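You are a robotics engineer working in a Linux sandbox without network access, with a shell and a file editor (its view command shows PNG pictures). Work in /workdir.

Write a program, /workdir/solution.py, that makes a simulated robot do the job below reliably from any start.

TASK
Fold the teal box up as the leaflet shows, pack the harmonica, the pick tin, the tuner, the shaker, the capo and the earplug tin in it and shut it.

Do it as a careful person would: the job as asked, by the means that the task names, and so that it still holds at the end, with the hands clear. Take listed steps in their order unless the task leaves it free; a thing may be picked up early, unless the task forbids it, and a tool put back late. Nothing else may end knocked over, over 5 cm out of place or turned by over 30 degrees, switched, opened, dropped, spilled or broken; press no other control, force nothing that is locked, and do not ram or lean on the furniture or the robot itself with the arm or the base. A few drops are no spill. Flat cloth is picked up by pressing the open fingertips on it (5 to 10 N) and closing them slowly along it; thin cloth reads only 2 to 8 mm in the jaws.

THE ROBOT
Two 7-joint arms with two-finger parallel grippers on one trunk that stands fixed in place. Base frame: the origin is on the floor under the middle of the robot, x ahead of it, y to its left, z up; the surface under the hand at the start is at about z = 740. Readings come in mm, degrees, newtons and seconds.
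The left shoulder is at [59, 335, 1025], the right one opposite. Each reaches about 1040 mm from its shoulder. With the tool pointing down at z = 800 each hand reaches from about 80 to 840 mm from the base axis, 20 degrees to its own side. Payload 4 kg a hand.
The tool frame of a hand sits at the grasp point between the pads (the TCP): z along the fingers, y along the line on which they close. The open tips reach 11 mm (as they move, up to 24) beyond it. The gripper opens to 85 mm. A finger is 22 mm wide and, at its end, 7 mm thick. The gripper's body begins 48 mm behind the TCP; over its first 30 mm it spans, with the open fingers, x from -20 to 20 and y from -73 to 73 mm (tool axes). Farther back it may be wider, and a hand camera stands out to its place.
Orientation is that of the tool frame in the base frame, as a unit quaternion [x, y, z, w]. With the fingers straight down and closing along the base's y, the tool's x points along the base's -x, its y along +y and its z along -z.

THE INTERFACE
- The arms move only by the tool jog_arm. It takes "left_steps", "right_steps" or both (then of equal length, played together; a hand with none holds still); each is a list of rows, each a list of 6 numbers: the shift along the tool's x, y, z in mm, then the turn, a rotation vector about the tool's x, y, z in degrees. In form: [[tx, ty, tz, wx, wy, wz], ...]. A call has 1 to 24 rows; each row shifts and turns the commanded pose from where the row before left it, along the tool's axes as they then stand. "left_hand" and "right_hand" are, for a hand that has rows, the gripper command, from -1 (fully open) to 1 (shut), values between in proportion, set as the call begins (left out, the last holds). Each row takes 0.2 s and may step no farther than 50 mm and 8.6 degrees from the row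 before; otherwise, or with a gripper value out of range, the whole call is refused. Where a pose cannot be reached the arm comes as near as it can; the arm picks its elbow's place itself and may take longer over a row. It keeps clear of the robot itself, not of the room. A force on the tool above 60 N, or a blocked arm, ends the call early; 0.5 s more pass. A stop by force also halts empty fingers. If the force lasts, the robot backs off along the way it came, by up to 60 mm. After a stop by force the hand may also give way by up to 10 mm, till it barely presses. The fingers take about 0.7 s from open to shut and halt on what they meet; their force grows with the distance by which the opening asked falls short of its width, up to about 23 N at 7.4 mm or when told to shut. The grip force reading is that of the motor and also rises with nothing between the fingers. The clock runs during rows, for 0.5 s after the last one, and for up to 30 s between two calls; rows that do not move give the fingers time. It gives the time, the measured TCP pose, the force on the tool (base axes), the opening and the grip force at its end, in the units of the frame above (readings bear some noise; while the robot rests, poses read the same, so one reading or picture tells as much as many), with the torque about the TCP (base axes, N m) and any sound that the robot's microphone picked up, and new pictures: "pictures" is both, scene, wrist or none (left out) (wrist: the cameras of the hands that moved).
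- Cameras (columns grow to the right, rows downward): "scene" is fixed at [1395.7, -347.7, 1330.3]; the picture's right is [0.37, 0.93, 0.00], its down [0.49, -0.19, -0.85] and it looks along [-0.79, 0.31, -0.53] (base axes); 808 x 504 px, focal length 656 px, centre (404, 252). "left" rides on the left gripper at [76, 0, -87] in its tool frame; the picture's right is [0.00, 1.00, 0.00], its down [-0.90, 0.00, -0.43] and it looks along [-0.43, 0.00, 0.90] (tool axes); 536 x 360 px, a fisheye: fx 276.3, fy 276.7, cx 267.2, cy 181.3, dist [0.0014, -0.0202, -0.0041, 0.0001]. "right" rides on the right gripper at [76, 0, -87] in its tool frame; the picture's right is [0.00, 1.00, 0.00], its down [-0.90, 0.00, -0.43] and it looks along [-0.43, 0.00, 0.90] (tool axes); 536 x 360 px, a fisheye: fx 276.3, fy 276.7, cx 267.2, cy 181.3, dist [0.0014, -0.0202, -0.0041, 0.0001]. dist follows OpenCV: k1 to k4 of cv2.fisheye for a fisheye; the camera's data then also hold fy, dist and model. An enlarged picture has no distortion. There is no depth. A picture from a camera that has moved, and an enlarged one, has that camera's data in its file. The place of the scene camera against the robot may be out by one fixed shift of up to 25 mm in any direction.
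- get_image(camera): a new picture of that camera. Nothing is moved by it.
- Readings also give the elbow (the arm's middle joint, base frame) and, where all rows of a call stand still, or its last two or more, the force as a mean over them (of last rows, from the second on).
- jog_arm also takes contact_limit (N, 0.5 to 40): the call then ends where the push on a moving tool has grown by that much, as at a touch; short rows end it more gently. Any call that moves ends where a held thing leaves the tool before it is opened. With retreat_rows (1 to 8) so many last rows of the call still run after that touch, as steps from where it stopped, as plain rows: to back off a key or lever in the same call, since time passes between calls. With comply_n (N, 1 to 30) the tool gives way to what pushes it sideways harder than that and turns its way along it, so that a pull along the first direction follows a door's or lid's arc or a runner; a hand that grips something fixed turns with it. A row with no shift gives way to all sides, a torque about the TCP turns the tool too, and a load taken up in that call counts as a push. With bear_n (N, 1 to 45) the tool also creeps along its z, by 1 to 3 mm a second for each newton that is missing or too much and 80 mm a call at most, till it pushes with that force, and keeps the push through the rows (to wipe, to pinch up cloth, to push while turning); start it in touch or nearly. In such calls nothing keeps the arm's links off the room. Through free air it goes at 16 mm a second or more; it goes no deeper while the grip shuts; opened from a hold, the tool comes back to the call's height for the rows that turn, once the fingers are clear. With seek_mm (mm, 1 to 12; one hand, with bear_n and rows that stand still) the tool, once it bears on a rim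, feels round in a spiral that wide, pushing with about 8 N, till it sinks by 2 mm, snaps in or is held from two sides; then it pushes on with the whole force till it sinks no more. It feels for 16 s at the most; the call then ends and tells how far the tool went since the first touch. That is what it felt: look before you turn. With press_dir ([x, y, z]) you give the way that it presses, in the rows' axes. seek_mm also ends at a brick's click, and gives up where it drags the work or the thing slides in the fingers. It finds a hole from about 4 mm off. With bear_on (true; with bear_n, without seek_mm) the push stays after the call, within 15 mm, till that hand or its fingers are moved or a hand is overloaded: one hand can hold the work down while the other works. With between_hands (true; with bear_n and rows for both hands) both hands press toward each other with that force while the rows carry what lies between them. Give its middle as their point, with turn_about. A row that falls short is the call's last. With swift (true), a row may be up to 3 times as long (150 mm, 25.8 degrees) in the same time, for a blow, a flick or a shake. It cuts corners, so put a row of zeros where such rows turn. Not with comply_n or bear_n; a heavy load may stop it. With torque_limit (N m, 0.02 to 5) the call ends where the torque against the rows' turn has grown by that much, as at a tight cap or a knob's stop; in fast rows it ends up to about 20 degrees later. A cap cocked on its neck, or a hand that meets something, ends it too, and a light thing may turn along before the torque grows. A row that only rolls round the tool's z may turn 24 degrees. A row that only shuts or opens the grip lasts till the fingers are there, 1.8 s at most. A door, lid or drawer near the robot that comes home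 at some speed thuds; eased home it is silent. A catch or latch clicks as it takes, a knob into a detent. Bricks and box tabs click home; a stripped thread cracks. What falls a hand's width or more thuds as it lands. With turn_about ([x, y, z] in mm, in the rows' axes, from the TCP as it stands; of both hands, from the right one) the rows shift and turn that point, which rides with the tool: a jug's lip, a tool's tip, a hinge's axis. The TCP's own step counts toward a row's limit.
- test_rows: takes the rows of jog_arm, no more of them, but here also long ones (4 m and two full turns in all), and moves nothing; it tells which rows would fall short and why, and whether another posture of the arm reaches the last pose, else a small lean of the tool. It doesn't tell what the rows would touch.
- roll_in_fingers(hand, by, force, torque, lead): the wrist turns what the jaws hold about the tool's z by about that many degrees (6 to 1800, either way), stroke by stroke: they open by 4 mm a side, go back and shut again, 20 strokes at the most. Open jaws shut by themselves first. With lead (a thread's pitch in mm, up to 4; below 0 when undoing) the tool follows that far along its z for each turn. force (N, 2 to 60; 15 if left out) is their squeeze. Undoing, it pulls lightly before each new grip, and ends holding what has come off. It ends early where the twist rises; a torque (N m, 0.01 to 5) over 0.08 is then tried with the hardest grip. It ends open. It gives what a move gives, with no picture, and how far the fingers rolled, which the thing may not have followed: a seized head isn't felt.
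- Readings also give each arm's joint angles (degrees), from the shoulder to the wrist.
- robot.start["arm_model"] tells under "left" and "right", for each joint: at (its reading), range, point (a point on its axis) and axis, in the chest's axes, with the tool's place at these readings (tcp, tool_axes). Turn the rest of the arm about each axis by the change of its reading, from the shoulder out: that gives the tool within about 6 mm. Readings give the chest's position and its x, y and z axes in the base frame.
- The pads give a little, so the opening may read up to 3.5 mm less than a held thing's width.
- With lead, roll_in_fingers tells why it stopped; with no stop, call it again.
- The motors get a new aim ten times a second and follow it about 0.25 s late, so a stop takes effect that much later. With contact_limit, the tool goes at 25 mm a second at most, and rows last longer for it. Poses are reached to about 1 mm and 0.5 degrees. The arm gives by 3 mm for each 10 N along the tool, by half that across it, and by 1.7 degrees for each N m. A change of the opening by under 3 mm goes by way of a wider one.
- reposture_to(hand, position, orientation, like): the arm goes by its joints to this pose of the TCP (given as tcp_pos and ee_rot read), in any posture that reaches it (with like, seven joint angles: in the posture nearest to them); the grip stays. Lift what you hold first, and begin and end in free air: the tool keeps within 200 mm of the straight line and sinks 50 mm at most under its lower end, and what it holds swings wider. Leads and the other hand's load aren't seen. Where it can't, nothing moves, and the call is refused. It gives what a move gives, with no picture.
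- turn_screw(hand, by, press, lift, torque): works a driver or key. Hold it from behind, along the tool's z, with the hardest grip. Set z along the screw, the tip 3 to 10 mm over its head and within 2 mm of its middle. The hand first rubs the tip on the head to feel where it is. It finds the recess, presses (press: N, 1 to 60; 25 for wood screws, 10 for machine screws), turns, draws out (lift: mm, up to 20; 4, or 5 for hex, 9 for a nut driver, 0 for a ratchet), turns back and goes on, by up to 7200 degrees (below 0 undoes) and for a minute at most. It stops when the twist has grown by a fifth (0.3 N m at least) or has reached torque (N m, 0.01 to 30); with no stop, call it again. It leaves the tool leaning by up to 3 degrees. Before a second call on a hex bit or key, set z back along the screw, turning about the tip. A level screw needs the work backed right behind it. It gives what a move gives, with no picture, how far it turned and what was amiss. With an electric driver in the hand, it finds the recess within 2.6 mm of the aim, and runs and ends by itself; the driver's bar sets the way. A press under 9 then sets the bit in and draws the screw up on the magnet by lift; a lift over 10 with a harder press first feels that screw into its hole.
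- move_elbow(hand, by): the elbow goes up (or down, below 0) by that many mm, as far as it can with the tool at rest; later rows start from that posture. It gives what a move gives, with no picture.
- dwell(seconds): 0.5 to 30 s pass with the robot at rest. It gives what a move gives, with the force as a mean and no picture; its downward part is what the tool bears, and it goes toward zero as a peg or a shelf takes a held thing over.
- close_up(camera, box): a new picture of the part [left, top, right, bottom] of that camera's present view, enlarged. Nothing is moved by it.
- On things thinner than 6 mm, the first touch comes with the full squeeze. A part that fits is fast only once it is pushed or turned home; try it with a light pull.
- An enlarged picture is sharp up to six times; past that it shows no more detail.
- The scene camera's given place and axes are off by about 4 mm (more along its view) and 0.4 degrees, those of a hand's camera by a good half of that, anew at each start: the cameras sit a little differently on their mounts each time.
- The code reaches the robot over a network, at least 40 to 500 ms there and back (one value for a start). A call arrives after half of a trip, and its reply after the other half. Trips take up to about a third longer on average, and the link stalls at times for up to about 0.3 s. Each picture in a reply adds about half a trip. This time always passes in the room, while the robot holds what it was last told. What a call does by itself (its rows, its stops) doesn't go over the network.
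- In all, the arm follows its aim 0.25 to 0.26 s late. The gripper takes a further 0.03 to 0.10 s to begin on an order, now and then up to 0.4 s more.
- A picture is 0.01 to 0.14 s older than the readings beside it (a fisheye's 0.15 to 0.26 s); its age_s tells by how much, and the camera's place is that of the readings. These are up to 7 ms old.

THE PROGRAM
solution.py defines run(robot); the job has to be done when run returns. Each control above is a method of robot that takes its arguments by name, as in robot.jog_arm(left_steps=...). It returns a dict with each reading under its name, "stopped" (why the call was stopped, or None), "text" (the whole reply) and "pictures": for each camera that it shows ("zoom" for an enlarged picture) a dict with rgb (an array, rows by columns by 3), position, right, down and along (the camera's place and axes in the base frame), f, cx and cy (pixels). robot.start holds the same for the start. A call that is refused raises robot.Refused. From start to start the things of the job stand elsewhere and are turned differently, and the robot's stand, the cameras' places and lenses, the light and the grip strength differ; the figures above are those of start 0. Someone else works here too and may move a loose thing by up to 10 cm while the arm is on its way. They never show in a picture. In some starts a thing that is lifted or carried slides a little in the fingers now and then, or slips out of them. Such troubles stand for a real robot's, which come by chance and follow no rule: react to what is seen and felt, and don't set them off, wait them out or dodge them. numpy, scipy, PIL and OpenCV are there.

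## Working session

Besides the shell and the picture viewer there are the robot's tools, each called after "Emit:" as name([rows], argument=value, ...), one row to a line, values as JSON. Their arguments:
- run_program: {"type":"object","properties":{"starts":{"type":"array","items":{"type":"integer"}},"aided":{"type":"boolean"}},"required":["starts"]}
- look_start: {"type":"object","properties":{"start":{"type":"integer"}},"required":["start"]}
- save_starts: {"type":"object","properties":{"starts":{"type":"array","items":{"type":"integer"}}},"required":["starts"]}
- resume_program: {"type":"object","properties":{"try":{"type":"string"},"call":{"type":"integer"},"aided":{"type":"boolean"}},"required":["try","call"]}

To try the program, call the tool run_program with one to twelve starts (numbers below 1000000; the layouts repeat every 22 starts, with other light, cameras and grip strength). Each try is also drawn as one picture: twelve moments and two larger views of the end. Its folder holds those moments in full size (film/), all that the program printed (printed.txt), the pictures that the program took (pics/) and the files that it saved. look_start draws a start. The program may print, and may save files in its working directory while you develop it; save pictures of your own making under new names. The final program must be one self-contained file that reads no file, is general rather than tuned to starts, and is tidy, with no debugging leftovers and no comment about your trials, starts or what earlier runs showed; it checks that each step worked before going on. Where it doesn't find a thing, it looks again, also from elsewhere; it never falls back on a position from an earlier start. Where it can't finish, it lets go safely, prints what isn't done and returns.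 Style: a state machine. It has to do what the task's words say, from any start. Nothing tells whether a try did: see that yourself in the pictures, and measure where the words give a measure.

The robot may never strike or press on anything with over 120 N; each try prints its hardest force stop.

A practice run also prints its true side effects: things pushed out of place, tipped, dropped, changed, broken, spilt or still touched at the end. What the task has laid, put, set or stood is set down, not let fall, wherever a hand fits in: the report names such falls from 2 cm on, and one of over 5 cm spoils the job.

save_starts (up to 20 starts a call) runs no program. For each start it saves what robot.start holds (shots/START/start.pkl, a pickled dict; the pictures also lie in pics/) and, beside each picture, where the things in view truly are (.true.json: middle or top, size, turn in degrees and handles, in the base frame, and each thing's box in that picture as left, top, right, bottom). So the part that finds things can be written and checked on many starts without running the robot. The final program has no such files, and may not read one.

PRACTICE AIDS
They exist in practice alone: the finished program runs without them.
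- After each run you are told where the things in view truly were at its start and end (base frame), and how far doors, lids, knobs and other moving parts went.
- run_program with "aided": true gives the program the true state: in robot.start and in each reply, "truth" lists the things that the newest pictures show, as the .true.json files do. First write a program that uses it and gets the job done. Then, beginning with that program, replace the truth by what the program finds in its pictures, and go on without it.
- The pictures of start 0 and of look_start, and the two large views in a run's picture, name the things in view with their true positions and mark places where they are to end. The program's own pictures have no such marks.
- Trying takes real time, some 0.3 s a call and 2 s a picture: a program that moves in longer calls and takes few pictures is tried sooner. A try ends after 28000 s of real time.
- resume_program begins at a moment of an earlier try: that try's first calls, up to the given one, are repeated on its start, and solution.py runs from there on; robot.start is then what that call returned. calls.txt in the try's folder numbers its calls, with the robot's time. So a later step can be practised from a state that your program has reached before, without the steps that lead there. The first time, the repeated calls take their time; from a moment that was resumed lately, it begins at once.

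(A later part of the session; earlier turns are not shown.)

```bash
cd /workdir; cat src/c_box.py src/e_arm.py
```

```text
# ---------------------------------------------------------------- the box

CARD = 3.0
Panel = namedtuple("Panel", "parent hinge outward outline cut")


def cut_out_panels():
    """The flat blank. `cut` lists the outline's edges that are cut, the others being creases."""
    def across(parent, half, cut):
        outline = np.array(half + [(-u, v) for u, v in half[::-1]], float)
        mirrored = [len(outline) - 2 - i for i in cut]
        return Panel(parent, vec(0, half[0][1], 0), np.sign(half[0][1]) * Y, outline, sorted({*cut, *mirrored}))

    panels = {
        "floor": across(None, [(96.5, -71.5), (96.5, 71.5)], []),
        "front wall": across("floor", [(96.8, -71.5), (96.8, -118.7)], [0]),
        "wall top": across("front wall", [(93.5, -118.7), (93.5, -125.2)], []),
        "inner wall": across("wall top", [(93, -125.2), (91, -170), (70, -170), (69, -173), (37, -173), (36, -170)],
                             [0, 1, 3, 5]),
        "back wall": across("floor", [(96.4, 71.5), (96.4, 118.6)], [0]),
        "lid": across("back wall", [(91.9, 118.6), (91.9, 251.6)], []),
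        "flap": across("lid", [(86.8, 251.6), (75.2, 290.3)], [0, 1]),
    }
    for s, name in SIDES.items():
        for part, parent, hinge, outward, outline, cut in (
            ("side", "floor", (96.5, 0), s * X, [(96.5, -68.2), (143.4, -68.2), (143.4, 68.2), (96.5, 68.2)], [1]),
            ("front ear", name + " side", (0, -68.2), -Y,
             [(141.4, -68.2), (141.4, -109), (131.5, -127.7), (100.5, -127.7), (100.5, -68.2)], [0, 1, 2, 3]),
            ("back ear", name + " side", (0, 68.2), Y,
             [(141.4, 68.2), (141.4, 104), (131.5, 122.5), (100, 122.5), (100, 68.2)], [0, 1, 2, 3]),
            ("wing", "lid", (91.9, 0), s * X,
             [(91.9, 124.5), (103, 129), (120, 147), (130.7, 167.5), (130.7, 229.5), (91.9, 245.5)], [0, 1, 2, 3, 4]),
        ):
            panels[f"{name} {part}"] = Panel(parent, vec(s * hinge[0], hinge[1], 0), outward,
                                             np.array(outline) * (s, 1), cut)
    return panels


def edge_samples(panel):
    """Points along a panel's cut edges, each with the direction of the edge and the way out of the panel."""
    outline = np.c_[panel.outline, np.full(len(panel.outline), CARD / 2)]
    sense = np.sign(cv2.contourArea(panel.outline.astype(np.float32), oriented=True))
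    samples = []
    for i in panel.cut:
        start, run = outline[i], outline[i + 1] - outline[i]
        count = max(2, int(norm(run) / 5))
        samples += [(start + (k + 0.5) / count * run, unit(run), sense * np.cross(unit(run), Z)) for k in range(count)]
    return np.array(samples).reshape(-1, 3, 3)


SIDES = {-1: "near", 1: "far"}
PANELS = cut_out_panels()
EDGES = {name: edge_samples(panel) for name, panel in PANELS.items()}
EDGE_OWNER = np.concatenate([[name] * len(samples) for name, samples in EDGES.items()])
FLAT_OUTLINE = cv2.convexHull(np.vstack([p.outline for p in PANELS.values()]).astype(np.float32))[:, 0].astype(float)
TEAL = 0.11


class Box:
    """Where the box lies (x, y, yaw) and how far each panel is folded."""

    def __init__(self, x, y, yaw):
        self.state = dict(dict.fromkeys(PANELS, 0.0), x=x, y=y, yaw=yaw)

    def __getitem__(self, key):
        return self.state[key]

    @property
    def place(self):
        return self["x"], self["y"], self["yaw"]

    @property
    def axes(self):
        return turned(self["yaw"] * Z)

    def point(self, local):
        return vec(self["x"], self["y"], TABLE) + np.asarray(local, float) @ self.axes.T

    def local(self, point):
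        return (point - vec(self["x"], self["y"], TABLE)) @ self.axes

    def pose(self, local, axes, part=TIP):
        """The pose that brings a part of the tool to a point; the point and the axes are in the box frame."""
        return pose_at(self.point(local), self.axes @ axes, part)

    def frames(self):
        """For each panel, the turn and shift that take it from the flat blank to where it is."""
        frames = {"floor": (self.axes, self.point((0, 0, 0)))}
        for name, panel in PANELS.items():
            if panel.parent:
                axes, origin = frames[panel.parent]
                fold, hinge = turned(np.cross(panel.outward, Z) * self[name]), panel.hinge + CARD / 2 * Z
                frames[name] = (axes @ fold, origin + axes @ (hinge - fold @ hinge))
        return frames

    def edges(self):
        """Middle, direction, way out and face normal of every edge sample."""
        parts = []
        for name, (axes, origin) in self.frames().items():
            samples = np.concatenate([EDGES[name], np.tile(Z, (len(EDGES[name]), 1, 1))], 1) @ axes.T
            samples[:, 0] += origin
            parts.append(samples)
        return np.concatenate(parts).transpose(1, 0, 2)

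    def hides(self, points, eye):
        """Which of the points lie behind a panel."""
        hidden = np.zeros(len(points), bool)
        for name, (axes, origin) in self.frames().items():
            start, rays = (points - origin) @ axes - CARD / 2 * Z, (eye - points) @ axes
            rays /= np.linalg.norm(rays, axis=1, keepdims=True)
            distance = -start[:, 2] / (rays[:, 2] + 1e-9)
            hit, outline = (start + distance[:, None] * rays)[:, :2], PANELS[name].outline
            hidden |= (distance > 3) & (hit > outline.min(0) - 1).all(1) & (hit < outline.max(0) + 1).all(1)
        return hidden

    def rims(self, view, edges):
        """Where the teal faces end in a view: points, their pixels and the outward normals there."""
        middle, along, outward, normal = edges
        face = normal * np.sign(((view.position - middle) * normal).sum(1, keepdims=True))
        points = middle + CARD / 2 * face
        pixels = view.project(points)
        across = (view.project(points + along) - pixels)[:, ::-1] * (1, -1)
        across *= np.sign((across * (view.project(points + outward - 0.2 * face) - pixels)).sum(1, keepdims=True))
        return points, pixels, across / (np.linalg.norm(across, axis=1, keepdims=True) + 1e-9)

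    def find_rims(self, view, edges, span):
        """Looks for the end of the teal within `span` mm of each edge sample."""
        points, pixels, across = self.rims(view, edges)
        limit = span * view.scale_at(points) + 1
        steps = np.arange(-np.ceil(limit.max()) - 2, np.ceil(limit.max()) + 2.1, 0.5)
        line = pixels[:, None] + steps[:, None] * across[:, None]
        profile, clear = view.sample(view.teal, line), view.sample(view.clear, line)
        inside, outside, steps = profile[:, :-6], profile[:, 6:], steps[3:-3]
        drop = profile[:, 2:-4] - profile[:, 4:-2]
        fits = (inside > TEAL) & (outside < 0.6 * inside) & (abs(steps) < limit[:, None]) & (clear[:, 6:] > 0.99)
        best = np.argmax(drop * fits / (1 + (steps / limit[:, None]) ** 2), 1).clip(2, len(steps) - 3)
        rows, near = np.arange(len(points)), best[:, None] + np.arange(-2, 3)
        weight = drop[rows[:, None], near].clip(1e-6) ** 2
        offset = (weight * steps[near]).sum(1) / weight.sum(1)
        visible = ~self.hides(points, view.position) & (view.sample(view.clear, pixels) > 0.99)
        return fits[rows, best] & visible, visible, pixels + offset[:, None] * across, across

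    def fit(self, views, folds=(), spans=(8, 4, 2), calibrate=False):
        """Fits the place, the given folds and, if asked, the cameras' mounts to the edges in the views.

        Gives the share of the visible edges that were found.
        """
        unknowns = [(self.state, key, spread) for key, spread in (("x", 5), ("y", 5), ("yaw", 3))]
        unknowns += [(self.state, name, 6) for name in folds]
        if calibrate:
            for mount in {id(view.mount): view.mount for view in views}.values():
                unknowns += [(mount, i, 4 if i < 3 else 0.4) for i in range(6)]
        spreads = vec(*(spread for _, _, spread in unknowns))
        change = np.zeros(len(unknowns))
        for span in spans:
            edges = self.edges()
            found = [self.find_rims(view, edges, span) for view in views]
            lifts = [self.rims(view, edges)[0] - edges[0] for view in views]

            def misses():
                middle = self.edges()[0]
                return np.concatenate([((target - view.project(middle + lift)) * across).sum(1)[good]
                                       for view, lift, (good, _, target, across) in zip(views, lifts, found)])

            miss, slopes = misses(), []
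            for store, key, _ in unknowns:
                store[key] += 0.05
                slopes.append((miss - misses()) / 0.05)
                store[key] -= 0.05
            slopes, step = np.array(slopes), np.zeros(len(unknowns))
            for tolerance in (span, span / 2, span / 4, 0.5, 0.5):
                weighted = slopes * 0.5 / (1 + ((miss - step @ slopes) / tolerance) ** 2)
                step = np.linalg.solve(weighted @ slopes.T + np.diag(spreads ** -2.0),
                                       weighted @ miss - change / spreads ** 2)
            change += step
            for (store, key, _), amount in zip(unknowns, step):
                store[key] += amount
        return sum(good.sum() for good, *_ in found) / (sum(visible.sum() for _, visible, *_ in found) + 10)

    def measure(self, views, name, low, high, also=()):
        """Sets a fold to the angle at which its cut edges, and those of the panels `also`, show best."""
        mine = np.isin(EDGE_OWNER, [name, *also])
        angles, scores = np.arange(low, high + 1, 1.5), []
        for angle in angles:
            self.state[name] = angle
            scores.append(self.edge_score(views, mine))
        self.state[name] = float(angles[np.argmax(scores)])
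        return max(scores)

    def edge_score(self, views, chosen):
        """How plainly the chosen edge samples show where they should, from 0 to 1."""
        edges, total, count = self.edges()[:, chosen], 0.0, 8.0
        for view in views:
            points, pixels, across = self.rims(view, edges)
            inside, outside = (view.sample(view.teal, pixels + k * across) for k in (-1.3, 1.3))
            weight = view.sample(view.clear, pixels) * ~self.hides(points, view.position)
            total += weight @ ((inside > TEAL) * ((inside - outside) / (0.6 * inside.clip(TEAL))).clip(0, 1))
            count += weight.sum()
        return total / count


def find_blank(views):
    """Matches the flat blank's shape to the teal on the table. Gives the box, or None."""
    teal, seen = from_above(views, lambda view: (view.teal > TEAL).astype(np.float32), CARD)
    evidence = np.pad(((2 * teal - 1) * seen)[::2, ::2].astype(np.float32), 66)
    best = (0.0, None)
    for yaw in range(-180, 180, 3):
        shape = np.zeros((133, 133), np.float32)
        for panel in PANELS.values():
            cv2.fillPoly(shape, [np.rint(laid(panel.outline, 0, 0, yaw)[:, ::-1] / (2 * CELL) + 66).astype(np.int32)], 1)
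        pattern = 2 * shape - cv2.dilate(shape, np.ones((7, 7)))
        match = cv2.matchTemplate(evidence, pattern, cv2.TM_CCORR) / abs(pattern).sum()
        i, j = np.unravel_index(match.argmax(), match.shape)
        if match[i, j] > best[0]:
            best = (match[i, j], Box(*MAP[2 * i, 2 * j], float(yaw)))
    return best[1] if best[0] > 0.5 else None
# ---------------------------------------------------------------- arms

MAX_ROWS = 24
STILL = [0.0] * 6
WRIST = 310.0                   # from the wrist's centre to the TCP
REACH = (290.0, 712.0)          # workable distances from the shoulder to the wrist's centre


class Arm:
    """One arm. `aim` is the pose that it was last told to take."""

    def __init__(self, robot, readings, name):
        self.robot, self.readings, self.name = robot, readings, name
        self.side = 1 if name == "left" else -1
        self.shoulder = vec(59, 335 * self.side, 1025)
        self.aim = self.pose

    @property
    def pose(self):
        axes = Rotation.from_quat(self.readings[self.name + "_ee_rot"]).as_matrix()
        return Pose(vec(*self.readings[self.name + "_tcp_pos"]), axes)

    @property
    def force(self):
        return vec(*self.readings[self.name + "_contact_force"])

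    @property
    def opening(self):
        return self.readings[self.name + "_gripper_width"]

    def call(self, control, **arguments):
        reply = getattr(self.robot, control)(**arguments)
        self.readings.update(reply)
        return reply

    def sync(self):
        self.aim = self.pose

    def stretch(self, pose):
        return norm(pose.place - WRIST * pose.axes[:, 2] - self.shoulder)

    def split(self, pose):
        """A pose's lean (a rotation vector) and heading, the latter within the last joint's range."""
        across = np.cross(-Z, pose.axes[:, 2])
        lean = across / max(norm(across), 1e-9) * np.degrees(np.arctan2(norm(across), -pose.axes[2, 2]))
        outward = bearing(pose.place - self.shoulder)
        return lean, outward + wrap(bearing(turned(-lean) @ pose.axes[:, 0]) - outward)

    def twist(self, pose):
        return abs(self.split(pose)[1] - bearing(pose.place - self.shoulder))

    def reaches(self, pose):
        return REACH[0] < self.stretch(pose) < REACH[1] and self.twist(pose) < 135

    def rows_to(self, poses, step, turn):
        rows = []
        for pose in poses:
            shift, spin = pose.place - self.aim.place, rotvec_of(self.aim.axes.T @ pose.axes)
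            count = max(1, int(np.ceil(max(norm(shift) / step, norm(spin) / turn))))
            for i in range(count):
                axes = self.aim.axes @ turned(spin * i / count)
                rows.append((np.r_[axes.T @ shift, spin] / count).tolist())
            self.aim = pose
        return rows

    def follow(self, poses, step=45, turn=8, opening=None, wait=0.0, **options):
        """Goes through the poses and waits there. Gives the reason if it was stopped on the way."""
        rows = self.rows_to(poses, step, turn) + [STILL] * round(wait / 0.2)
        if opening is not None:
            options[self.name + "_hand"] = float(np.clip(1 - opening / 42.5, -1, 1))
        for first in range(0, len(rows), MAX_ROWS):
            reply = self.call("jog_arm", **{self.name + "_steps": rows[first:first + MAX_ROWS]}, **options)
            if reply["stopped"]:
                self.sync()
                return reply["stopped"]
        return None

    def shift(self, by, **options):
        return self.follow([shifted(self.aim, by)], **options)

    def grip(self, opening):
        self.follow([], opening=opening, wait=0.2)

    def settle(self, pose, within=0.7):
        """Goes to a pose in free air and takes out what the arm falls short by."""
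        self.follow([pose], wait=0.2)
        for _ in range(2):
            self.sync()
            if norm(self.aim.place - pose.place) < within:
                break
            self.follow([pose], wait=0.2)
        self.sync()

    def travel(self, pose, height, **options):
        """Goes up, over and down to a pose, with the TCP at least `height` above the table on the way."""
        self.sync()
        ends = [vec(*p.place[:2], max(p.place[2], TABLE + height)) for p in (self.aim, pose)]
        (lean0, heading0), (lean1, heading1) = self.split(self.aim), self.split(pose)
        spin = np.hypot(norm(lean1 - lean0), heading1 - heading0)
        count = int(max(norm(ends[1] - ends[0]) / options.get("step", 45), spin / 7.5)) + 1
        way = [Pose(ends[0] + k * (ends[1] - ends[0]),
                    turned(lean0 + k * (lean1 - lean0)) @ pointing(heading0 + k * (heading1 - heading0)))
               for k in np.linspace(0, 1, count + 1)]
        stopped = self.follow(way + [pose], wait=0.4, **options)
        if stopped or norm(self.pose.place - pose.place) > 12:
            raise Failed(f"the {self.name} hand did not get where it should ({stopped or 'it fell short'})")

    def reposture(self, pose):
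        """Goes to a pose with the elbow up and the last joint near the middle of its range."""
        swing = -self.side * bearing(pose.place - self.shoulder)
        self.call("reposture_to", hand=self.name, position=pose.place.tolist(),
                  orientation=Rotation.from_matrix(pose.axes).as_quat().tolist(), like=[swing, 25, 0, 80, 0, 60, 0])
        self.sync()

    def press(self, force, direction, poses=(), **options):
        """Pushes in a direction (base axes) with a set force, while going through the poses."""
        along = (self.aim.axes.T @ unit(direction)).tolist()
        return self.follow(poses, bear_n=force, press_dir=along, **options)

    def plumb(self):
        """The way to push for a force straight down: the arm gives more across itself than along."""
        return unit(-Z + 0.33 * unit((self.shoulder - self.aim.place) * (1, 1, 0)))
```

```bash
cd /workdir; cat src/d_things.py; cat dev/lib.py
```

```text
# ---------------------------------------------------------------- the things and the table

Paint = namedtuple("Paint", "hue spread palest deepest")
Kind = namedtuple("Kind", "size corner paint")
KINDS = {
    "harmonica": Kind((100, 27, 20), 4, Paint(18, 20, 0.2, 0.7)),
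    "pick tin": Kind((56, 34, 17), 4, Paint(2, 12, 0.5, 1)),
    "tuner": Kind((48, 38, 22), 1, Paint(49, 9, 0.6, 1)),
    "shaker": Kind((60, 32, 21), 7, Paint(30, 10, 0.3, 0.78)),
    "capo": Kind((74, 30, 19), 1, Paint(122, 28, 0.22, 1)),
    "earplug tin": Kind((39, 39, 19), 1, Paint(222, 16, 0.22, 1)),
}


class Thing:
    """A thing to pack. `size` is its length, width and height as it lies, `foot` its height over the table."""

    def __init__(self, name, place, size=None, foot=0.0):
        self.name, self.kind, self.foot = name, KINDS[name], foot
        self.place, self.size = vec(*place), size or self.kind.size
        self.score = 0.0

    @property
    def round(self):
        return self.size[0] == self.size[1]

    @property
    def middle(self):
        return vec(*self.place[:2], TABLE + self.foot + self.size[2] / 2)

    def outline(self, place=None):
        shape = np.c_[cos_sin(np.arange(0, 360, 20))] * self.size[0] / 2 if self.round else rectangle(*self.size[:2])
        return laid(shape, *(self.place if place is None else place))

    def hull(self, yaw):
        """Points that span the thing's body, from its middle."""
        size, corner = vec(*self.size), self.kind.corner
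        if self.kind.size[0] == self.kind.size[1]:
            ring = np.c_[cos_sin(np.arange(0, 360, 15))] * size[0] / 2
            points = np.vstack([np.insert(ring, size.argmin(), end * size.min() / 2, axis=1) for end in (-1, 1)])
        else:
            points = np.vstack([corners_of(*[(-1, 1)] * 3) * (size / 2 - 0.6 * corner * (1 - axis)) for axis in (X, Y, Z)])
        return points @ turned(yaw * Z).T

    def rim(self, view, yaw, count=48):
        """Points around the thing's silhouette in a view, from its middle, and the outward normals there."""
        hull = self.hull(yaw)
        pixels = view.project(self.middle + hull)
        order = cv2.convexHull(pixels.astype(np.float32), returnPoints=False)[:, 0]
        following = np.roll(order, -1)
        runs = pixels[following] - pixels[order]
        lengths = np.linalg.norm(runs, axis=1) + 1e-9
        along = (np.arange(count) + 0.5) / count * lengths.sum()
        edge = np.searchsorted(lengths.cumsum(), along)
        left = ((lengths.cumsum()[edge] - along) / lengths[edge])[:, None]
        normals = (runs[:, ::-1] * (1, -1) / lengths[:, None])[edge]
        return left * hull[order[edge]] + (1 - left) * hull[following[edge]], normals

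    def match(self, views, shifts, yaw, slack):
        """How well edges and colour fit the silhouette, within `slack` mm, for each shift of the thing."""
        total, count = 0.0, 6.0
        for view in views:
            points, normals = self.rim(view, yaw)
            pixels = view.project(self.middle + shifts[:, None] + points)
            scale = view.scale_at(self.middle)
            narrow, wide = normals * max(0.8, slack * scale), normals * max(1.3, (slack + 1) * scale)
            step = np.linalg.norm(view.sample(view.contrast(0.6), pixels + narrow)
                                  - view.sample(view.contrast(0.6), pixels - narrow), axis=-1)
            painted = view.coloured(self.kind.paint)
            colour = view.sample(painted, pixels - wide) - view.sample(painted, pixels + wide)
            card = view.sample(view.teal, pixels - 2 * wide) > TEAL
            card = card * (1 - view.sample(painted, pixels - 2 * wide))
            clear = view.sample(view.clear, pixels)
            total = total + (clear * (0.65 * step ** 2 / (step ** 2 + 0.02) + 0.35 * colour - 0.6 * card)).sum(1)
            count = count + (0.9 * clear + 0.1 * (clear.max() > 0)).sum(1)
        return total / count

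    def fit(self, views, reach, swing=90.0):
        """Moves the thing, by `reach` and `swing` at most, to where the views show it."""
        pitch, turn = min(4.0, reach / 2), min(9.0, swing / 2)
        while pitch > 0.3:
            steps = np.arange(-reach, reach + 0.01, pitch)
            shifts = corners_of(steps, steps, [0])
            yaws = self.place[2] + (vec(0) if self.round else np.arange(-swing, swing + 0.01, turn))
            scores = np.array([self.match(views, shifts, yaw, 0.7 * pitch) for yaw in yaws])
            i, j = np.unravel_index(scores.argmax(), scores.shape)
            self.place, self.score = vec(*(self.place[:2] + shifts[j, :2]), wrap(yaws[i], 180)), float(scores[i, j])
            reach, swing, pitch, turn = 1.5 * pitch, 1.5 * turn, pitch / 2, turn / 2
        return self


def edginess(view):
    """1 at sharp edges away from the card and from anything brightly painted."""
    step = np.linalg.norm(cv2.morphologyEx(view.contrast(0.6), cv2.MORPH_GRADIENT, np.ones((3, 3))), axis=2)
    painted = (view.teal > TEAL) + sum(view.coloured(KINDS[name].paint) for name in ("pick tin", "tuner", "capo"))
    return (step > 0.25) * (cv2.blur(painted, (7, 7)) < 0.06).astype(np.float32)


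def find_thing(name, views, allowed):
    """Looks for a thing wherever the map `allowed` is set. Gives the best fit, or None."""
    kind = KINDS[name]
    colour, _ = from_above(views, lambda view: view.coloured(kind.paint), kind.size[2] / 2)
    if name == "harmonica":
        edges, _ = from_above(views, edginess, kind.size[2] / 2)
        heat = ndimage.gaussian_filter(edges * (0.3 + colour) * allowed, 24 / CELL)
    else:
        heat = ndimage.gaussian_filter(colour * allowed, 12 / CELL)
    peaks = np.argwhere((heat == ndimage.maximum_filter(heat, 11)) & (heat > max(0.01, 0.4 * heat.max())))
    peaks = sorted(map(tuple, peaks), key=lambda peak: -heat[peak])[:3]
    fits = [Thing(name, (*MAP[peak], 0)).fit(views, 4 * (kind.size[0] // 12)) for peak in peaks]
    return max(fits, key=lambda thing: thing.score, default=None)


class Table:
    """The free part of the table around the blank, bounded by the table's edges and the leaflet's foot."""

    def __init__(self, views, box):
        self.origin = vec(box["x"], box["y"])
        self.borders = []
        votes = [self.edge_votes(view) for view in views]
        found, seen = (sum(vote[i] for vote in votes) for i in (0, 1))
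        strength = found / (seen + 150)
        strength = np.where(np.sum([vote[0] > 15 for vote in votes], 0) > 1, strength, 0)
        peaks = np.argwhere((strength > 0.13) & (strength == ndimage.maximum_filter(strength, 9, mode="wrap")))
        for angle, ring in sorted(peaks.tolist(), key=lambda peak: peak[1]):
            normal, rival = vec(*cos_sin(angle)), strength[abs(wrap(np.arange(360) - angle)) < 45].max()
            if (ring * CELL > 70 and strength[angle, ring] > 0.65 * rival
                    and all(normal @ other < 0.7 for other, _ in self.borders)):
                self.borders.append((normal, ring * CELL))

    def edge_votes(self, view):
        """For each line (direction, distance from the blank): how much of it is an edge, and how much is seen."""
        points = map_points(0)
        pixels = view.project(points)
        card = cv2.dilate((view.teal > TEAL).astype(np.float32), np.ones((7, 7)))
        usable = (view.sample(view.clear * (1 - card), pixels) > 0.99) & (view.scale_at(points) > 0.3)
        usable = ndimage.binary_erosion(usable, iterations=3) & (np.linalg.norm(MAP - self.origin, axis=2) < 560)
        image = view.sample(view.contrast(), pixels)
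        dx, dy = (ndimage.gaussian_filter(image, (1.3, 1.3, 0), order)[usable] for order in ((1, 0, 0), (0, 1, 0)))
        xx, yy, xy = (dx * dx).sum(1), (dy * dy).sum(1), (dx * dy).sum(1)
        facing = np.degrees(np.arctan2(2 * xy, xx - yy)) / 2
        power = np.hypot(xx - yy, 2 * xy)
        weight = power / (power + 0.025 ** 2)
        spots = MAP[usable] - self.origin
        found, seen = np.zeros((2, 360, 226))
        for angle in range(360):
            along = abs(wrap(facing - angle, 180)) < 10
            for tally, chosen, weights in ((found, spots[along], weight[along]), (seen, spots[::13], None)):
                rings = np.rint(chosen @ cos_sin(angle) / CELL).clip(0).astype(int)
                tally[angle] = np.bincount(rings, weights, 226)
        return ndimage.uniform_filter1d(found, 3), 13 * ndimage.uniform_filter1d(seen, 9)

    def margin(self, points):
        """How far inside the borders the points (x, y) lie."""
        return np.min([distance - (points - self.origin) @ normal for normal, distance in self.borders], 0)
import numpy as np, cv2, pickle, time
from scipy.spatial.transform import Rotation as Rot
A=lambda *a: np.array(a,float)
def unit(v): v=np.asarray(v,float); return v/np.linalg.norm(v)
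def rot(axis,deg): return Rot.from_rotvec(unit(axis)*np.radians(deg)).as_matrix()
X,Y,Z=np.eye(3)
def down(az):
    "tool pointing down, its x (camera side) at azimuth az"
    return rot(Z,az)@np.diag([1.,-1,-1])
def lean(az,deg):
    "rotation that leans the tool's body toward azimuth az"
    return rot(rot(Z,az)@Y,deg)
def rv(R): return Rot.from_matrix(R).as_rotvec(degrees=True)
def project(p,P):
    d=np.asarray(P,float)-p['position']
    x,y,z=d@p['right'],d@p['down'],d@p['along']
    if p.get('model')=='fisheye':
        r=np.hypot(x,y)+1e-9;t=np.arctan2(r,z);k=p['dist'];t2=t*t
        td=t*(1+t2*(k[0]+t2*(k[1]+t2*(k[2]+t2*k[3]))))
        return np.stack([p['cx']+p['f']*td*x/r,p['cy']+p['fy']*td*y/r],-1)
    return np.stack([p['cx']+p['f']*x/z,p['cy']+p.get('fy',p['f'])*y/z],-1)
MODEL={'left': {'at': [-8.81, 31.95, -44.07, 83.7, 22.61, 73.41, 142.65], 'range': [[-175.0, 175.0], [-126.0, 126.0], [-175.0, 175.0], [2.0, 145.0], [-175.0, 175.0], [-117.0, 117.0], [-175.0, 175.0]], 'point': [[60.0, 330.0, -128.4], [59.2, 335.3, 0.0], [168.2, 358.7, 178.5], [275.2, 370.6, 359.4], [431.0, 244.3, 302.4], [511.7, 182.6, 272.2], [511.7, 182.4, 104.8]], 'axis': [[0.0, 0.0, -1.0], [-0.1531, 0.9882, 0.0], [0.5229, 0.081, 0.8485], [0.4732, 0.8004, -0.3681], [0.7621, -0.5815, -0.2847], [0.6068, 0.7949, 0.0005], [0.001, -0.0001, -1.0]], 'slides': [False, False, False, False, False, False, False], 'tcp': [511.9, 182.4, -37.3], 'tool_axes': [[-1.0, 0.0002, -0.001], [0.0002, 1.0, -0.0001], [0.001, -0.0001, -1.0]]}, 'right': {'at': [-28.7, 22.42, -71.01, 88.0, 21.24, 84.7, 137.07], 'range': [[-175.0, 175.0], [-126.0, 126.0], [-175.0, 175.0], [2.0, 145.0], [-175.0, 175.0], [-117.0, 117.0], [-175.0, 175.0]], 'point': [[60.0, -330.0, -128.4], [57.4, -334.7, 0.0], [124.7, -378.8, 194.5], [191.2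, -412.9, 391.3], [339.3, -267.0, 374.4], [416.4, -195.1, 364.7], [416.4, -194.9, 197.3]], 'axis': [[0.0, 0.0, 1.0], [0.4803, 0.8771, 0.0], [-0.3345, 0.1832, -0.9244], [-0.6104, 0.7052, 0.3606], [-0.7292, -0.6781, 0.0918], [-0.681, 0.7323, -0.0001], [-0.0005, -0.0003, 1.0]], 'slides': [False, False, False, False, False, False, False], 'tcp': [416.5, -194.9, 55.2], 'tool_axes': [[-1.0, 0.0002, -0.0005], [0.0002, 1.0, 0.0003], [0.0005, 0.0003, -1.0]]}}
class Kin:
    def __init__(s,m,chest):
        s.at=np.array(m['at']);s.ax=np.array([unit(a) for a in m['axis']]);s.pt=np.array(m['point'])+chest
        s.lo,s.hi=np.array(m['range']).T;s.p=np.array(m['tcp'])+chest;s.R=Rot.from_matrix(np.array(m['tool_axes']).T).as_matrix()
    def fk(s,q):
        Rs=Rot.from_rotvec(s.ax*np.radians(q-s.at)[:,None]).as_matrix()
        R=np.eye(3);t=np.zeros(3);ax=[];pt=[]
        for i in range(7):
            ax.append(R@s.ax[i]);pt.append(R@s.pt[i]+t)
            t=t+R@(s.pt[i]-Rs[i]@s.pt[i]);R=R@Rs[i]
        return R@s.p+t,R@s.R,np.array(ax),np.array(pt)
    def ik(s,p,R,q,n=60):
        q=np.array(q,float)
        for i in range(n):
            p0,R0,ax,pt=s.fk(q)
            e=np.r_[(p-p0)/300,np.radians(rv(R@R0.T))]
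            J=np.vstack([np.cross(ax,p0-pt).T/300,ax.T])
            Ji=J.T@np.linalg.inv(J@J.T+1e-3*np.eye(6))
            g=-np.radians(q)*A(0,0,.3,0,.1,0,0)*(i<n-15)
            d=Ji@e+g-Ji@(J@g)
            d*=min(1,.4/(np.abs(d).max()+1e-9))
            q=q+np.degrees(d);q[6]=(q[6]+180)%360-180;q[:6]=np.clip(q[:6],s.lo[:6],s.hi[:6])
        return q,np.linalg.norm(e)*300
class Hand:
    def __init__(s,W,name):
        s.W=W;s.n=name;s.sync()
        s.kin=Kin(MODEL[name],A(0,0,1025))
    def get(s,k): return np.array(s.W.st[s.n+'_'+k])
    pos=property(lambda s:s.get('tcp_pos'))
    ori=property(lambda s:Rot.from_quat(s.get('ee_rot')).as_matrix())
    force=property(lambda s:s.get('contact_force'))
    q=property(lambda s:s.get('joint angles'))
    def sync(s): s.p,s.R=s.pos,s.ori
    def rows(s,poses,step=45,turn=8):
        out=[]
        for p,R in poses:
            if R is None: R=s.R
            w=rv(s.R.T@R);n=max(1,int(np.ceil(max(np.linalg.norm(p-s.p)/step,np.linalg.norm(w)/turn))))
            d=(p-s.p)/n;dR=Rot.from_rotvec(w/n,degrees=True).as_matrix()
            for i in range(n):
                out.append([float(x) for x in np.r_[s.R.T@d,w/n]]);s.R=s.R@dR
            s.p,s.R=np.array(p,float),R
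        return out
    def move(s,poses,step=45,turn=8,width=None,still=0,**k):
        rows=s.rows(poses,step,turn)+[[0]*6]*still
        if width is not None: k[s.n+'_hand']=float(1-width/42.5)
        for i in range(0,len(rows),24):
            st=s.W.call('jog_arm',**{s.n+'_steps':rows[i:i+24]},**k)
            if st['stopped']: s.sync();return st['stopped']
    def go(s,p,R=None,fix=False,**k):
        R=s.R if R is None else R
        r=s.move([(p,R)],**k)
        if fix and not r:
            s.sync();s.move([(p,R)],still=1);s.sync()
        return r
    def by(s,d,**k): return s.go(s.p+d,**k)
    def grip(s,w): return s.move([],still=1,width=w)
    def jump(s,p,R):
        sh=s.kin.pt[0];az=np.degrees(np.arctan2(p[1]-sh[1],p[0]-sh[0]))*s.kin.ax[0][2]
        q,e=s.kin.ik(p,R,[az,40,0,80,0,60,0])
        s.W.call('reposture_to',hand=s.n,position=[float(x) for x in p],orientation=[float(x) for x in Rot.from_matrix(R).as_quat()],like=[float(x) for x in q]);s.sync()
    def tip(s,p,Q,off=(0,0,24)):
        R=s.W.B@Q; return s.W.pt(A(*p))-R@A(*off),R
    def to(s,p,Q=None,off=(0,0,24),**k):
        Q=s.W.B.T@s.R if Q is None else Q
        return s.go(*s.tip(p,Q,off),**k)
    def bby(s,*d,**k): return s.by(s.W.B@A(*d),**k)
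    def hold(s,p,Q,F=30,k=.33):
        s.to((p[0],p[1],9),Q,fix=True)
        d=unit(-Z+k*unit((A(59,335 if s.n=='left' else -335,0)-s.p)*A(1,1,0)))
        s.move([],still=6,bear_n=F,bear_on=True,press_dir=list(s.R.T@d));s.sync();s.log('hold')
    def log(s,t=''):
        W=s.W
        print(t,s.n[0],'tip',W.loc(s.pos+24*s.ori[:,2]).round(1),'dev',(W.B.T@(s.pos-s.p)).round(1),'F',(W.B.T@s.force).round(1),'w',s.get('gripper_width'),'elb',s.get('elbow').round())
KNOWN=('time','stops so far','left_','right_','chest','left joints allow','right joints allow')
class World:
    def __init__(s,robot):
        np.set_printoptions(suppress=True,linewidth=200,precision=2)
        s.robot=robot;s.st=dict(robot.start);s.n=0;s.truth={};s.k=0
        if 'left_tcp_pos' not in s.st: s.call('dwell',seconds=.5)
        if not s.st.get('truth'): s.call('get_image',camera='scene')
        s.L=Hand(s,'left');s.R=Hand(s,'right');s.upd(s.st)
    def upd(s,r):
        for t in r.get('truth') or []: s.truth[t['name'].replace('teal box ','')]=t
        if 'teal box' in s.truth and getattr(s,'track',1):
            b=s.truth['teal box'];s.o=A(*b['centre'][:2],740);s.B=rot(Z,b['yaw'])
    def call(s,f,**k):
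        r=getattr(s.robot,f)(**k);s.n+=1
        s.st.update(r)
        if f not in('get_image','close_up'):
            ex=[l for l in r['text'].split('\n') if not l.startswith(KNOWN)]
            ex=[l for l in ex if 'as much as was asked' not in l]
            if ex: print(f'  [{s.n}]',' / '.join(ex).replace('out of reach, approached as far as the arm can','OOR')[:250])
        return r
    def pt(s,*a): return s.o+s.B@(A(*a) if len(a)==3 else a[0])
    def loc(s,p): return s.B.T@(p-s.o)
    def snap(s,name,cam='scene',at=(0,0,20),r=200):
        p=s.robot.start['pictures'].get('scene') if cam=='scene' else None
        if p is None:
            p=s.call('get_image',camera=cam)['pictures'][cam]
            if cam=='scene': s.robot.start['pictures']['scene']=p
        P=s.pt(*at);x,y=project(p,P);h=r*p['f']/np.linalg.norm(P-p['position']);H,Wd=p['rgb'].shape[:2]
        hv=h*.62 if cam=='scene' else h
        res=s.call('close_up',camera=cam,box=[int(max(0,x-h)),int(max(0,y-hv)),int(min(Wd,x+h)),int(min(H,y+hv))])
        z=res['pictures']['zoom'];im=z['rgb'][:,:,::-1]
        im=cv2.convertScaleAbs(im,alpha=min(2.5,130/im.mean()));cv2.putText(im,name,(5,25),0,.9,(0,0,255),2)
        cv2.imwrite(f's{s.k:02d}_{name}.jpg',im);s.k+=1
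        s.upd(res);b=s.truth.get('teal box')
        if b: print(f'#{s.n}',name,b['centre'],b['yaw'],b['tilt'],{''.join(w[0] for w in t['name'].split()[2:]):t['now'] for t in res['truth'] if 'now' in t and abs(t['now'])>.6})
def both(W,pl,pr,n,**k):
    a=W.L.rows([(W.L.p+(pl[0]-W.L.p)*i/n,W.L.R@Rot.from_rotvec(rv(W.L.R.T@pl[1])*i/n,degrees=True).as_matrix()) for i in range(1,n+1)],50,8.5)
    b=W.R.rows([(W.R.p+(pr[0]-W.R.p)*i/n,W.R.R@Rot.from_rotvec(rv(W.R.R.T@pr[1])*i/n,degrees=True).as_matrix()) for i in range(1,n+1)],50,8.5)
    return W.call('jog_arm',left_steps=a,right_steps=b,**k)
def cs(a): return np.cos(np.radians(a)),np.sin(np.radians(a))
def lift(H,hinge,d,r,Q,F=14,stages=(15,35,55),gap=5,out=0):
    "friction-lift the edge at hinge+r*d"
    W=H.W;d=A(*d,0);hinge=A(*hinge,0)
    p=hinge+d*(r+11+gap)
    H.to(p+70*Z+out*d,Q)
    if out: H.to(p+5*Z+out*d,Q)
    H.to(p+4*Z,Q,fix=True,step=10 if out else 45)
    H.bby(0,0,-6,step=1,contact_limit=2)
    H.move([(H.p+.3*Z,None)],still=4,bear_n=F,press_dir=list(H.R.T@W.B@-d));H.log('bear')
    a0=0
    for a in stages:
        t=np.radians(np.linspace(a0,a,max(7,int(r*(a-a0)/57/4))));a0=a
        P=[(H.p+W.B@(r*(np.cos(x)-np.cos(t[0]))*d+r*(np.sin(x)-np.sin(t[0]))*Z),None) for x in t[1:]]
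        m=t.mean()
        H.move(P,bear_n=F,press_dir=list(H.R.T@W.B@-(np.cos(m)*d+np.sin(m)*Z)))
    H.log('lifted');H.sync()
def path(H,pts,Q,step=12,off=(0,0,24),**k): return H.move([H.tip(p,Q,off) for p in pts],step=step,**k)
def unhold(H,up=90):
    H.sync();H.by(25*unit(Z-.33*unit((A(59,335 if H.n=='left' else -335,0)-H.p)*A(1,1,0))),step=8);H.by(up*Z);H.sync()
def side(H,s,v=10,cyc=4):
    Q=down(0)
    lift(H,(96.5*s,v),(s,0),47.2,Q)
    H.bby(38*s,0,8,step=10);H.sync();H.log('rel')
    path(H,[(160*s,v,8),(125*s,v-15,10),(105*s,-20,25),(87*s,-20,25)],Q);H.log('over')
    path(H,[(125*s,-20,25),(87*s,-20,25),(87*s,-20,25)]*cyc+[(135*s,-20,25),(135*s,-20,80)],Q,step=20)
def ear(H,s,e,amax=165,L=58):
    "s: side sign, e: -1 front, +1 back"
    P=[]
    def at(a,w=7,r=L-14,gap=0):
        c,n=cs(a);o=11*abs(c)+11*abs(n)*(a>20)*.8+1.5+gap;o=min(o,14+gap)
        return H.tip((s*(97.5-r*n+o*c),e*(68.2+r*c+o*n),w),lean(0,s*8*max(0,1-a/120))@down(0))
    H.go(*at(0,80,gap=28));H.go(*at(0,7,gap=24))
    H.move([at(a) for a in np.linspace(0,amax,15)],step=15,still=2);H.log('ear')
    return at

def overbend(H,s,cyc=4,w=35):
    Q=down(0)
    path(H,[(145*s,-20,80),(145*s,-20,28)],Q,step=45)
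    path(H,[(95*s,-20,28),(70*s,-20,w),(70*s,-20,w),(95*s,-20,30),(120*s,-20,28)]*(cyc-1)+[(95*s,-20,28),(70*s,-20,w),(70*s,-20,w)],Q,step=30);H.log('over');H.W.snap('over')
    path(H,[(95*s,-20,30),(130*s,-20,28),(130*s,-20,80)],Q,step=30)
def overbend(H,s,w=34):
    Q=down(0)
    path(H,[(145*s,-20,80),(145*s,-20,28)],Q,step=45)
    path(H,[(95*s,-20,28),(70*s,-20,w)],Q,step=20,still=18);H.W.call('dwell',seconds=3)
    path(H,[(95*s,-20,32),(130*s,-20,28),(130*s,-20,80)],Q,step=12)
def ear(H,s,e,amax=128,L=58):
    def at(a,w=None,r=L-12,gap=0):
        if w is None: w=np.interp(a,[0,60,amax],[13,11,5.5])
        c,n=cs(a);o=11*abs(c)+11*abs(n)*(a>20)*.8+1.5+gap;o=min(o,14+gap)
        return H.tip((s*(97.5-r*n+o*c),e*(68.2+r*c+o*n),w),lean(0,s*5*max(0,1-a/90))@down(0))
    H.go(*at(0,80,gap=28));H.go(*at(0,gap=24))
    H.move([at(a) for a in np.linspace(0,60,8)],step=15);H.W.snap('e60',at=(s*80,e*70,20),r=90)
    H.move([at(a) for a in np.linspace(70,amax,7)],step=15,still=10);H.log('ear');H.W.snap('emax',at=(s*80,e*70,20),r=90)
    H.move([at(a,5.5) for a in (110,90,70,50)],step=15);H.W.snap('back',at=(s*80,e*70,20),r=90)
    H.go(*at(45,80));H.W.snap('up',at=(s*80,e*70,20),r=90)
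def tipz(g): return float(np.interp(g,[0,20,43,65,85],[24,23.6,21.5,17.3,11]))
def nudge(H,s):
    path(H,[(140*s,-10,90),(140*s,-10,30)],down(0),step=45)
    path(H,[(109*s,-10,30),(109*s,-10,30),(130*s,-10,30)],down(0),step=6);H.bby(0,0,70)
def rollover(H):
    W=H.W;sn=lambda n:W.snap(n,at=(0,-70,20),r=130)
    Q=down(-90);g=36;off=(0,0,tipz(g))
    H.to((0,-185,110),Q,off,width=g)
    H.to((0,-185,62),Q,off)
    path(H,[(0,-130,64),(0,-102,72)],Q,off=off,step=10);H.log('up');sn('up')
    path(H,[(0,-80,72),(0,-62,64),(0,-57,53)],Q,off=off,step=6);H.log('flat');sn('flat')
    path(H,[(0,-60,45),(0,-59,30)],Q,off=off,step=5);H.log('down');sn('down')
    H.bby(0,-4,0);H.grip(22)
    path(H,[(0,-63,18),(0,-68,16)],Q,off=(0,0,24),step=5);H.log('down2');sn('down2')
    H.grip(0);H.log('pinch');sn('pinch')
    H.grip(30);H.bby(0,0,90);sn('rel')
```

```bash
cd /workdir/dev; ls; for f in e4 e5 e6 e7 e9 e10 e11; do echo "#### $f"; cat $f.py; done
```

```text
cam.py
collect.py
data.py
e1.py
e10.py
e11.py
e12.py
e13.py
e14.py
e15.py
e16.py
e17.py
e18.py
e19.py
e2.py
e20.py
e3.py
e4.py
e5.py
e6.py
e7.py
e8.py
e9.py
geo.py
lay.py
ld.py
lib.py
mk.sh
mont.py
mounts.pkl
pack.py
summ.py
t1.py
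t2.py
#### e4
def run(robot):
    W=World(robot);L,R=W.L,W.R
    L.grip(0);R.grip(0)
    QL=lean(90,10)@down(0);QR=lean(-90,10)@down(0)
    L.jump(*L.tip((0,200,150),QL));R.jump(*R.tip((0,-40,150),QR))
    L.to((0,200,7),QL,fix=True);R.to((0,-40,7),QR,fix=True)
    both(W,(L.p,L.R),(R.p,R.R),4,bear_n=8)
    W.o=A(535,-65,740);W.B=np.eye(3)
    both(W,L.tip((0,200,7),QL),R.tip((0,-40,7),QR),16,bear_n=8);L.log();R.log()
    both(W,(L.p+90*Z,L.R),(R.p+90*Z,R.R),5);L.sync();R.sync()
    W.snap('drag')
    R.to((-160,0,100),down(0))
    QH=lean(90,22)@down(0)
    L.to((0,45,60),QH);L.hold((0,45),QH,35)
    side(R,-1);W.snap('near');L.log()
    path(R,[(-135,-100,90),(160,-100,90)],down(0),step=45)
    side(R,1);W.snap('far');L.log()
    for s in (1,-1):
        at=ear(R,s,-1);W.snap('ear')
        R.move([at(a) for a in (140,115,90,70)]+[at(70,80)],step=20);W.snap('rel')
#### e5
def run(robot):
    W=World(robot);L,R=W.L,W.R
    for s in (1,-1):
        overbend(R,s);W.snap('rel')
        ear(R,s,-1)
    sn=lambda n:W.snap(n,at=(0,-90,20),r=140)
    Q=down(-90)
    R.to((-100,-190,80),down(0))
    lift(R,(0,-71.5),(0,-1),97.5,Q,F=8,stages=(10,25,45));sn('front')
#### e6
def run(robot):
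    W=World(robot);L,R=W.L,W.R
    sn=lambda n:W.snap(n,at=(0,-70,20),r=130)
    Q=down(-90)
    R.p=R.p+W.B@A(0,3,-1)
    path(R,[(0,-130,76),(0,-100,76),(0,-82,72)],Q,step=6,still=10);R.log();sn('up')
    path(R,[(0,-160,62),(0,-160,120)],Q);sn('rel')
    nudge(R,1);R.to((0,-150,120));nudge(R,-1);sn('nudged')
    unhold(L,40);QH=lean(90,20)@down(90);L.to((0,55,40),QH);L.hold((0,55),QH,30);sn('rehold')
    R.to((-130,-185,110),down(-45))
    rollover(R)
#### e7
def run(robot):
    W=World(robot);L,R=W.L,W.R
    sn=lambda n:W.snap(n,at=(0,-100,20),r=120)
    unhold(L,40);QH=lean(90,20)@down(90);L.to((0,55,40),QH);L.hold((0,55),QH,35)
    nudge(R,-1);R.to((0,-100,100));nudge(R,1)
    Q=down(-90)
    R.to((80,-180,90),down(-45))
    lift(R,(0,-120),(0,-1),49,Q,F=16);sn('lift')
    R.bby(0,-38,8,step=10);R.sync();sn('rel')
    path(R,[(0,-185,8),(0,-150,10),(0,-128,28),(0,-105,30)],Q,step=8);R.log();sn('135')
    path(R,[(0,-96,20),(0,-96,9)],Q,step=4,still=10);R.log();sn('flat');W.call('dwell',seconds=4)
    path(R,[(0,-100,25),(0,-125,35),(0,-155,35)],Q,step=8);sn('rel')
    lift(R,(0,-71.5),(0,-1),50,Q,F=16,gap=9);sn('lift')
    R.bby(0,-38,8,step=10);R.sync();sn('rel')
    path(R,[(0,-140,8),(0,-100,10),(0,-95,25)],Q,step=8);R.log();sn('60')
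    path(R,[(0,-85,30)],Q,step=3,still=2);R.log();sn('88')
#### e9
def rollover(H):
    W=H.W;sn=lambda n:W.snap(n,at=(0,-60,20),r=130)
    def P(v,w,a,g): return H.tip((0,v,w),lean(-90,a)@down(0),(0,g/2,tipz(g)))
    H.go(*P(-150,90,30,46),width=46)
    H.go(*P(-150,32,55,46),fix=True)
    H.move([P(-110,32,55,46),P(-74,35,55,46)],step=8);H.log('up');sn('up')
    for v,w,a,g in [(-74,32,38,43),(-74,28,24,39),(-74,22,10,34),(-74,14,0,28),(-74,13,0,16)]:
        r=H.go(*P(v,w,a,g),width=g,turn=4,step=4,contact_limit=25);H.log(f'a{a}');sn(f'a{a}')
        if r: return
    H.grip(0);H.log('pinch');sn('pinch')
    H.grip(30);H.bby(0,0,90);sn('rel')
def run(robot):
    W=World(robot);L,R=W.L,W.R
    sn=lambda n:W.snap(n,at=(0,-100,20),r=120)
    unhold(L,20);QH=lean(90,20)@down(90);L.to((0,25,40),QH);L.hold((0,25),QH,35)
    Q=down(-90)
    path(R,[(0,-185,8),(0,-150,10),(0,-128,28),(0,-107,30)],Q,step=8)
    path(R,[(0,-125,35),(0,-165,35)],Q,step=12);sn('rel')
    R.to((0,-165,4),Q);R.to((0,-141,4),Q,fix=True)
    H=R;d=-Y;F=16;r=50
    H.bby(0,0,-6,step=1,contact_limit=2)
    H.move([(H.p+.3*Z,None)],still=4,bear_n=F,press_dir=list(H.R.T@W.B@-d));H.log('bear');sn('bear')
    a0=0
    for a in (15,35,55):
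        t=np.radians(np.linspace(a0,a,7));a0=a
        P=[(H.p+W.B@(r*(np.cos(x)-np.cos(t[0]))*d+r*(np.sin(x)-np.sin(t[0]))*Z),None) for x in t[1:]]
        m=t.mean()
        H.move(P,bear_n=F,press_dir=list(H.R.T@W.B@-(np.cos(m)*d+np.sin(m)*Z)))
    H.log('lifted');H.sync();sn('lift')
    R.bby(0,-38,8,step=10);R.sync();sn('rel')
    rollover(R)
#### e10
def run(robot):
    W=World(robot);L,H=W.L,W.R
    sn=lambda n:W.snap(n,at=(0,-60,20),r=130)
    def P(v,w,a,g): return H.tip((0,v,w),lean(-90,a)@down(0),(0,g/2,tipz(g)))
    for v,w,a,g in [(-77,29,24,39),(-77,26,16,36),(-76,22,8,33),(-74,14,0,28),(-74,13,0,16)]:
        for i in range(3):
            r=H.go(*P(v,w,a,g),width=g,turn=4,step=4,contact_limit=25)
            if not r or 'held' not in r: break
        H.log(f'a{a}');sn(f'a{a}')
        if r: return
    H.grip(0);H.log('pinch');sn('pinch')
    H.grip(30);H.bby(0,0,90);sn('rel')
#### e11
def bear(H,s,amax=150,L=54):
    def at(a,w=22,r=L-14,gap=0):
        c,n=cs(a);o=11*abs(c)+11*abs(n)*(a>20)*.8+1.5+gap;o=min(o,14+gap)
        return H.tip((s*(97-r*n+o*c),(68.2+r*c+o*n),w),down(0))
    H.go(*at(0,85,gap=12));H.go(*at(0,gap=12))
    H.move([at(a) for a in np.linspace(0,amax,14)],step=15,still=10);H.log('ear');H.W.snap('emax',at=(s*60,70,20),r=130)
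    H.move([at(a) for a in (120,100,80,60)],step=15)
    H.go(*at(55,85));H.W.snap('up',at=(s*60,70,20),r=130)
def flap(H,hinge,d,r,Q,Q2,shift=(0,0,0)):
    W=H.W;sn=lambda n:W.snap(n,at=(*hinge,20),r=130)
    lift(H,hinge,d,r,Q,F=16);sn('lift')
    d=A(*d,0);h=A(*hinge,0)
    H.bby(*(30*d+8*Z),step=10);H.sync()
    path(H,[h+(r+14)*d+7*Z,h+30*d+8*Z,h+10*d+22*Z],Q,step=10)
    h=h+shift
    path(H,[h-8*d+24*Z,h-22*d+18*Z,h-24*d+5*Z],Q2,step=6,still=10);H.log('flat');sn('flat');W.call('dwell',seconds=4)
    path(H,[h-20*d+25*Z,h-0*d+32*Z,h+20*d+32*Z,h+20*d+80*Z],Q2,step=12);sn('rel')
def run(robot):
    W=World(robot);L,R=W.L,W.R
    R.to((0,-67,65),down(-90),width=0,fix=True)
    R.move([],still=8,bear_n=25);R.log('top');print(W.st['text']);W.snap('top',at=(0,-60,20),r=130)
    R.sync();R.bby(0,0,40);unhold(L)
    L.to((130,110,100),down(0))
    QH=lean(-90,15)@down(0);R.to((0,-15,80),QH);R.hold((0,-15),QH,25)
    bear(L,1);L.to((0,150,100));L.to((-130,150,100));bear(L,-1)
    L.to((-150,190,90));unhold(R,60)
    QH=lean(-90,35)@down(0);R.to((0,175,90),QH);R.hold((0,175),QH,35)
    flap(L,(-91.9,190),(-1,0),38.8,down(0),lean(180,20)@down(0),(0,10,0))
    L.to((-110,290,100),down(-45));L.to((0,300,90),down(-90))
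    flap(L,(0,251.6),(0,1),38.4,down(-90),lean(90,20)@down(-90))
    L.to((110,290,100),down(-45));L.to((150,200,90),down(0))
    flap(L,(91.9,195),(1,0),38.8,down(0),down(0),(0,15,0))
```

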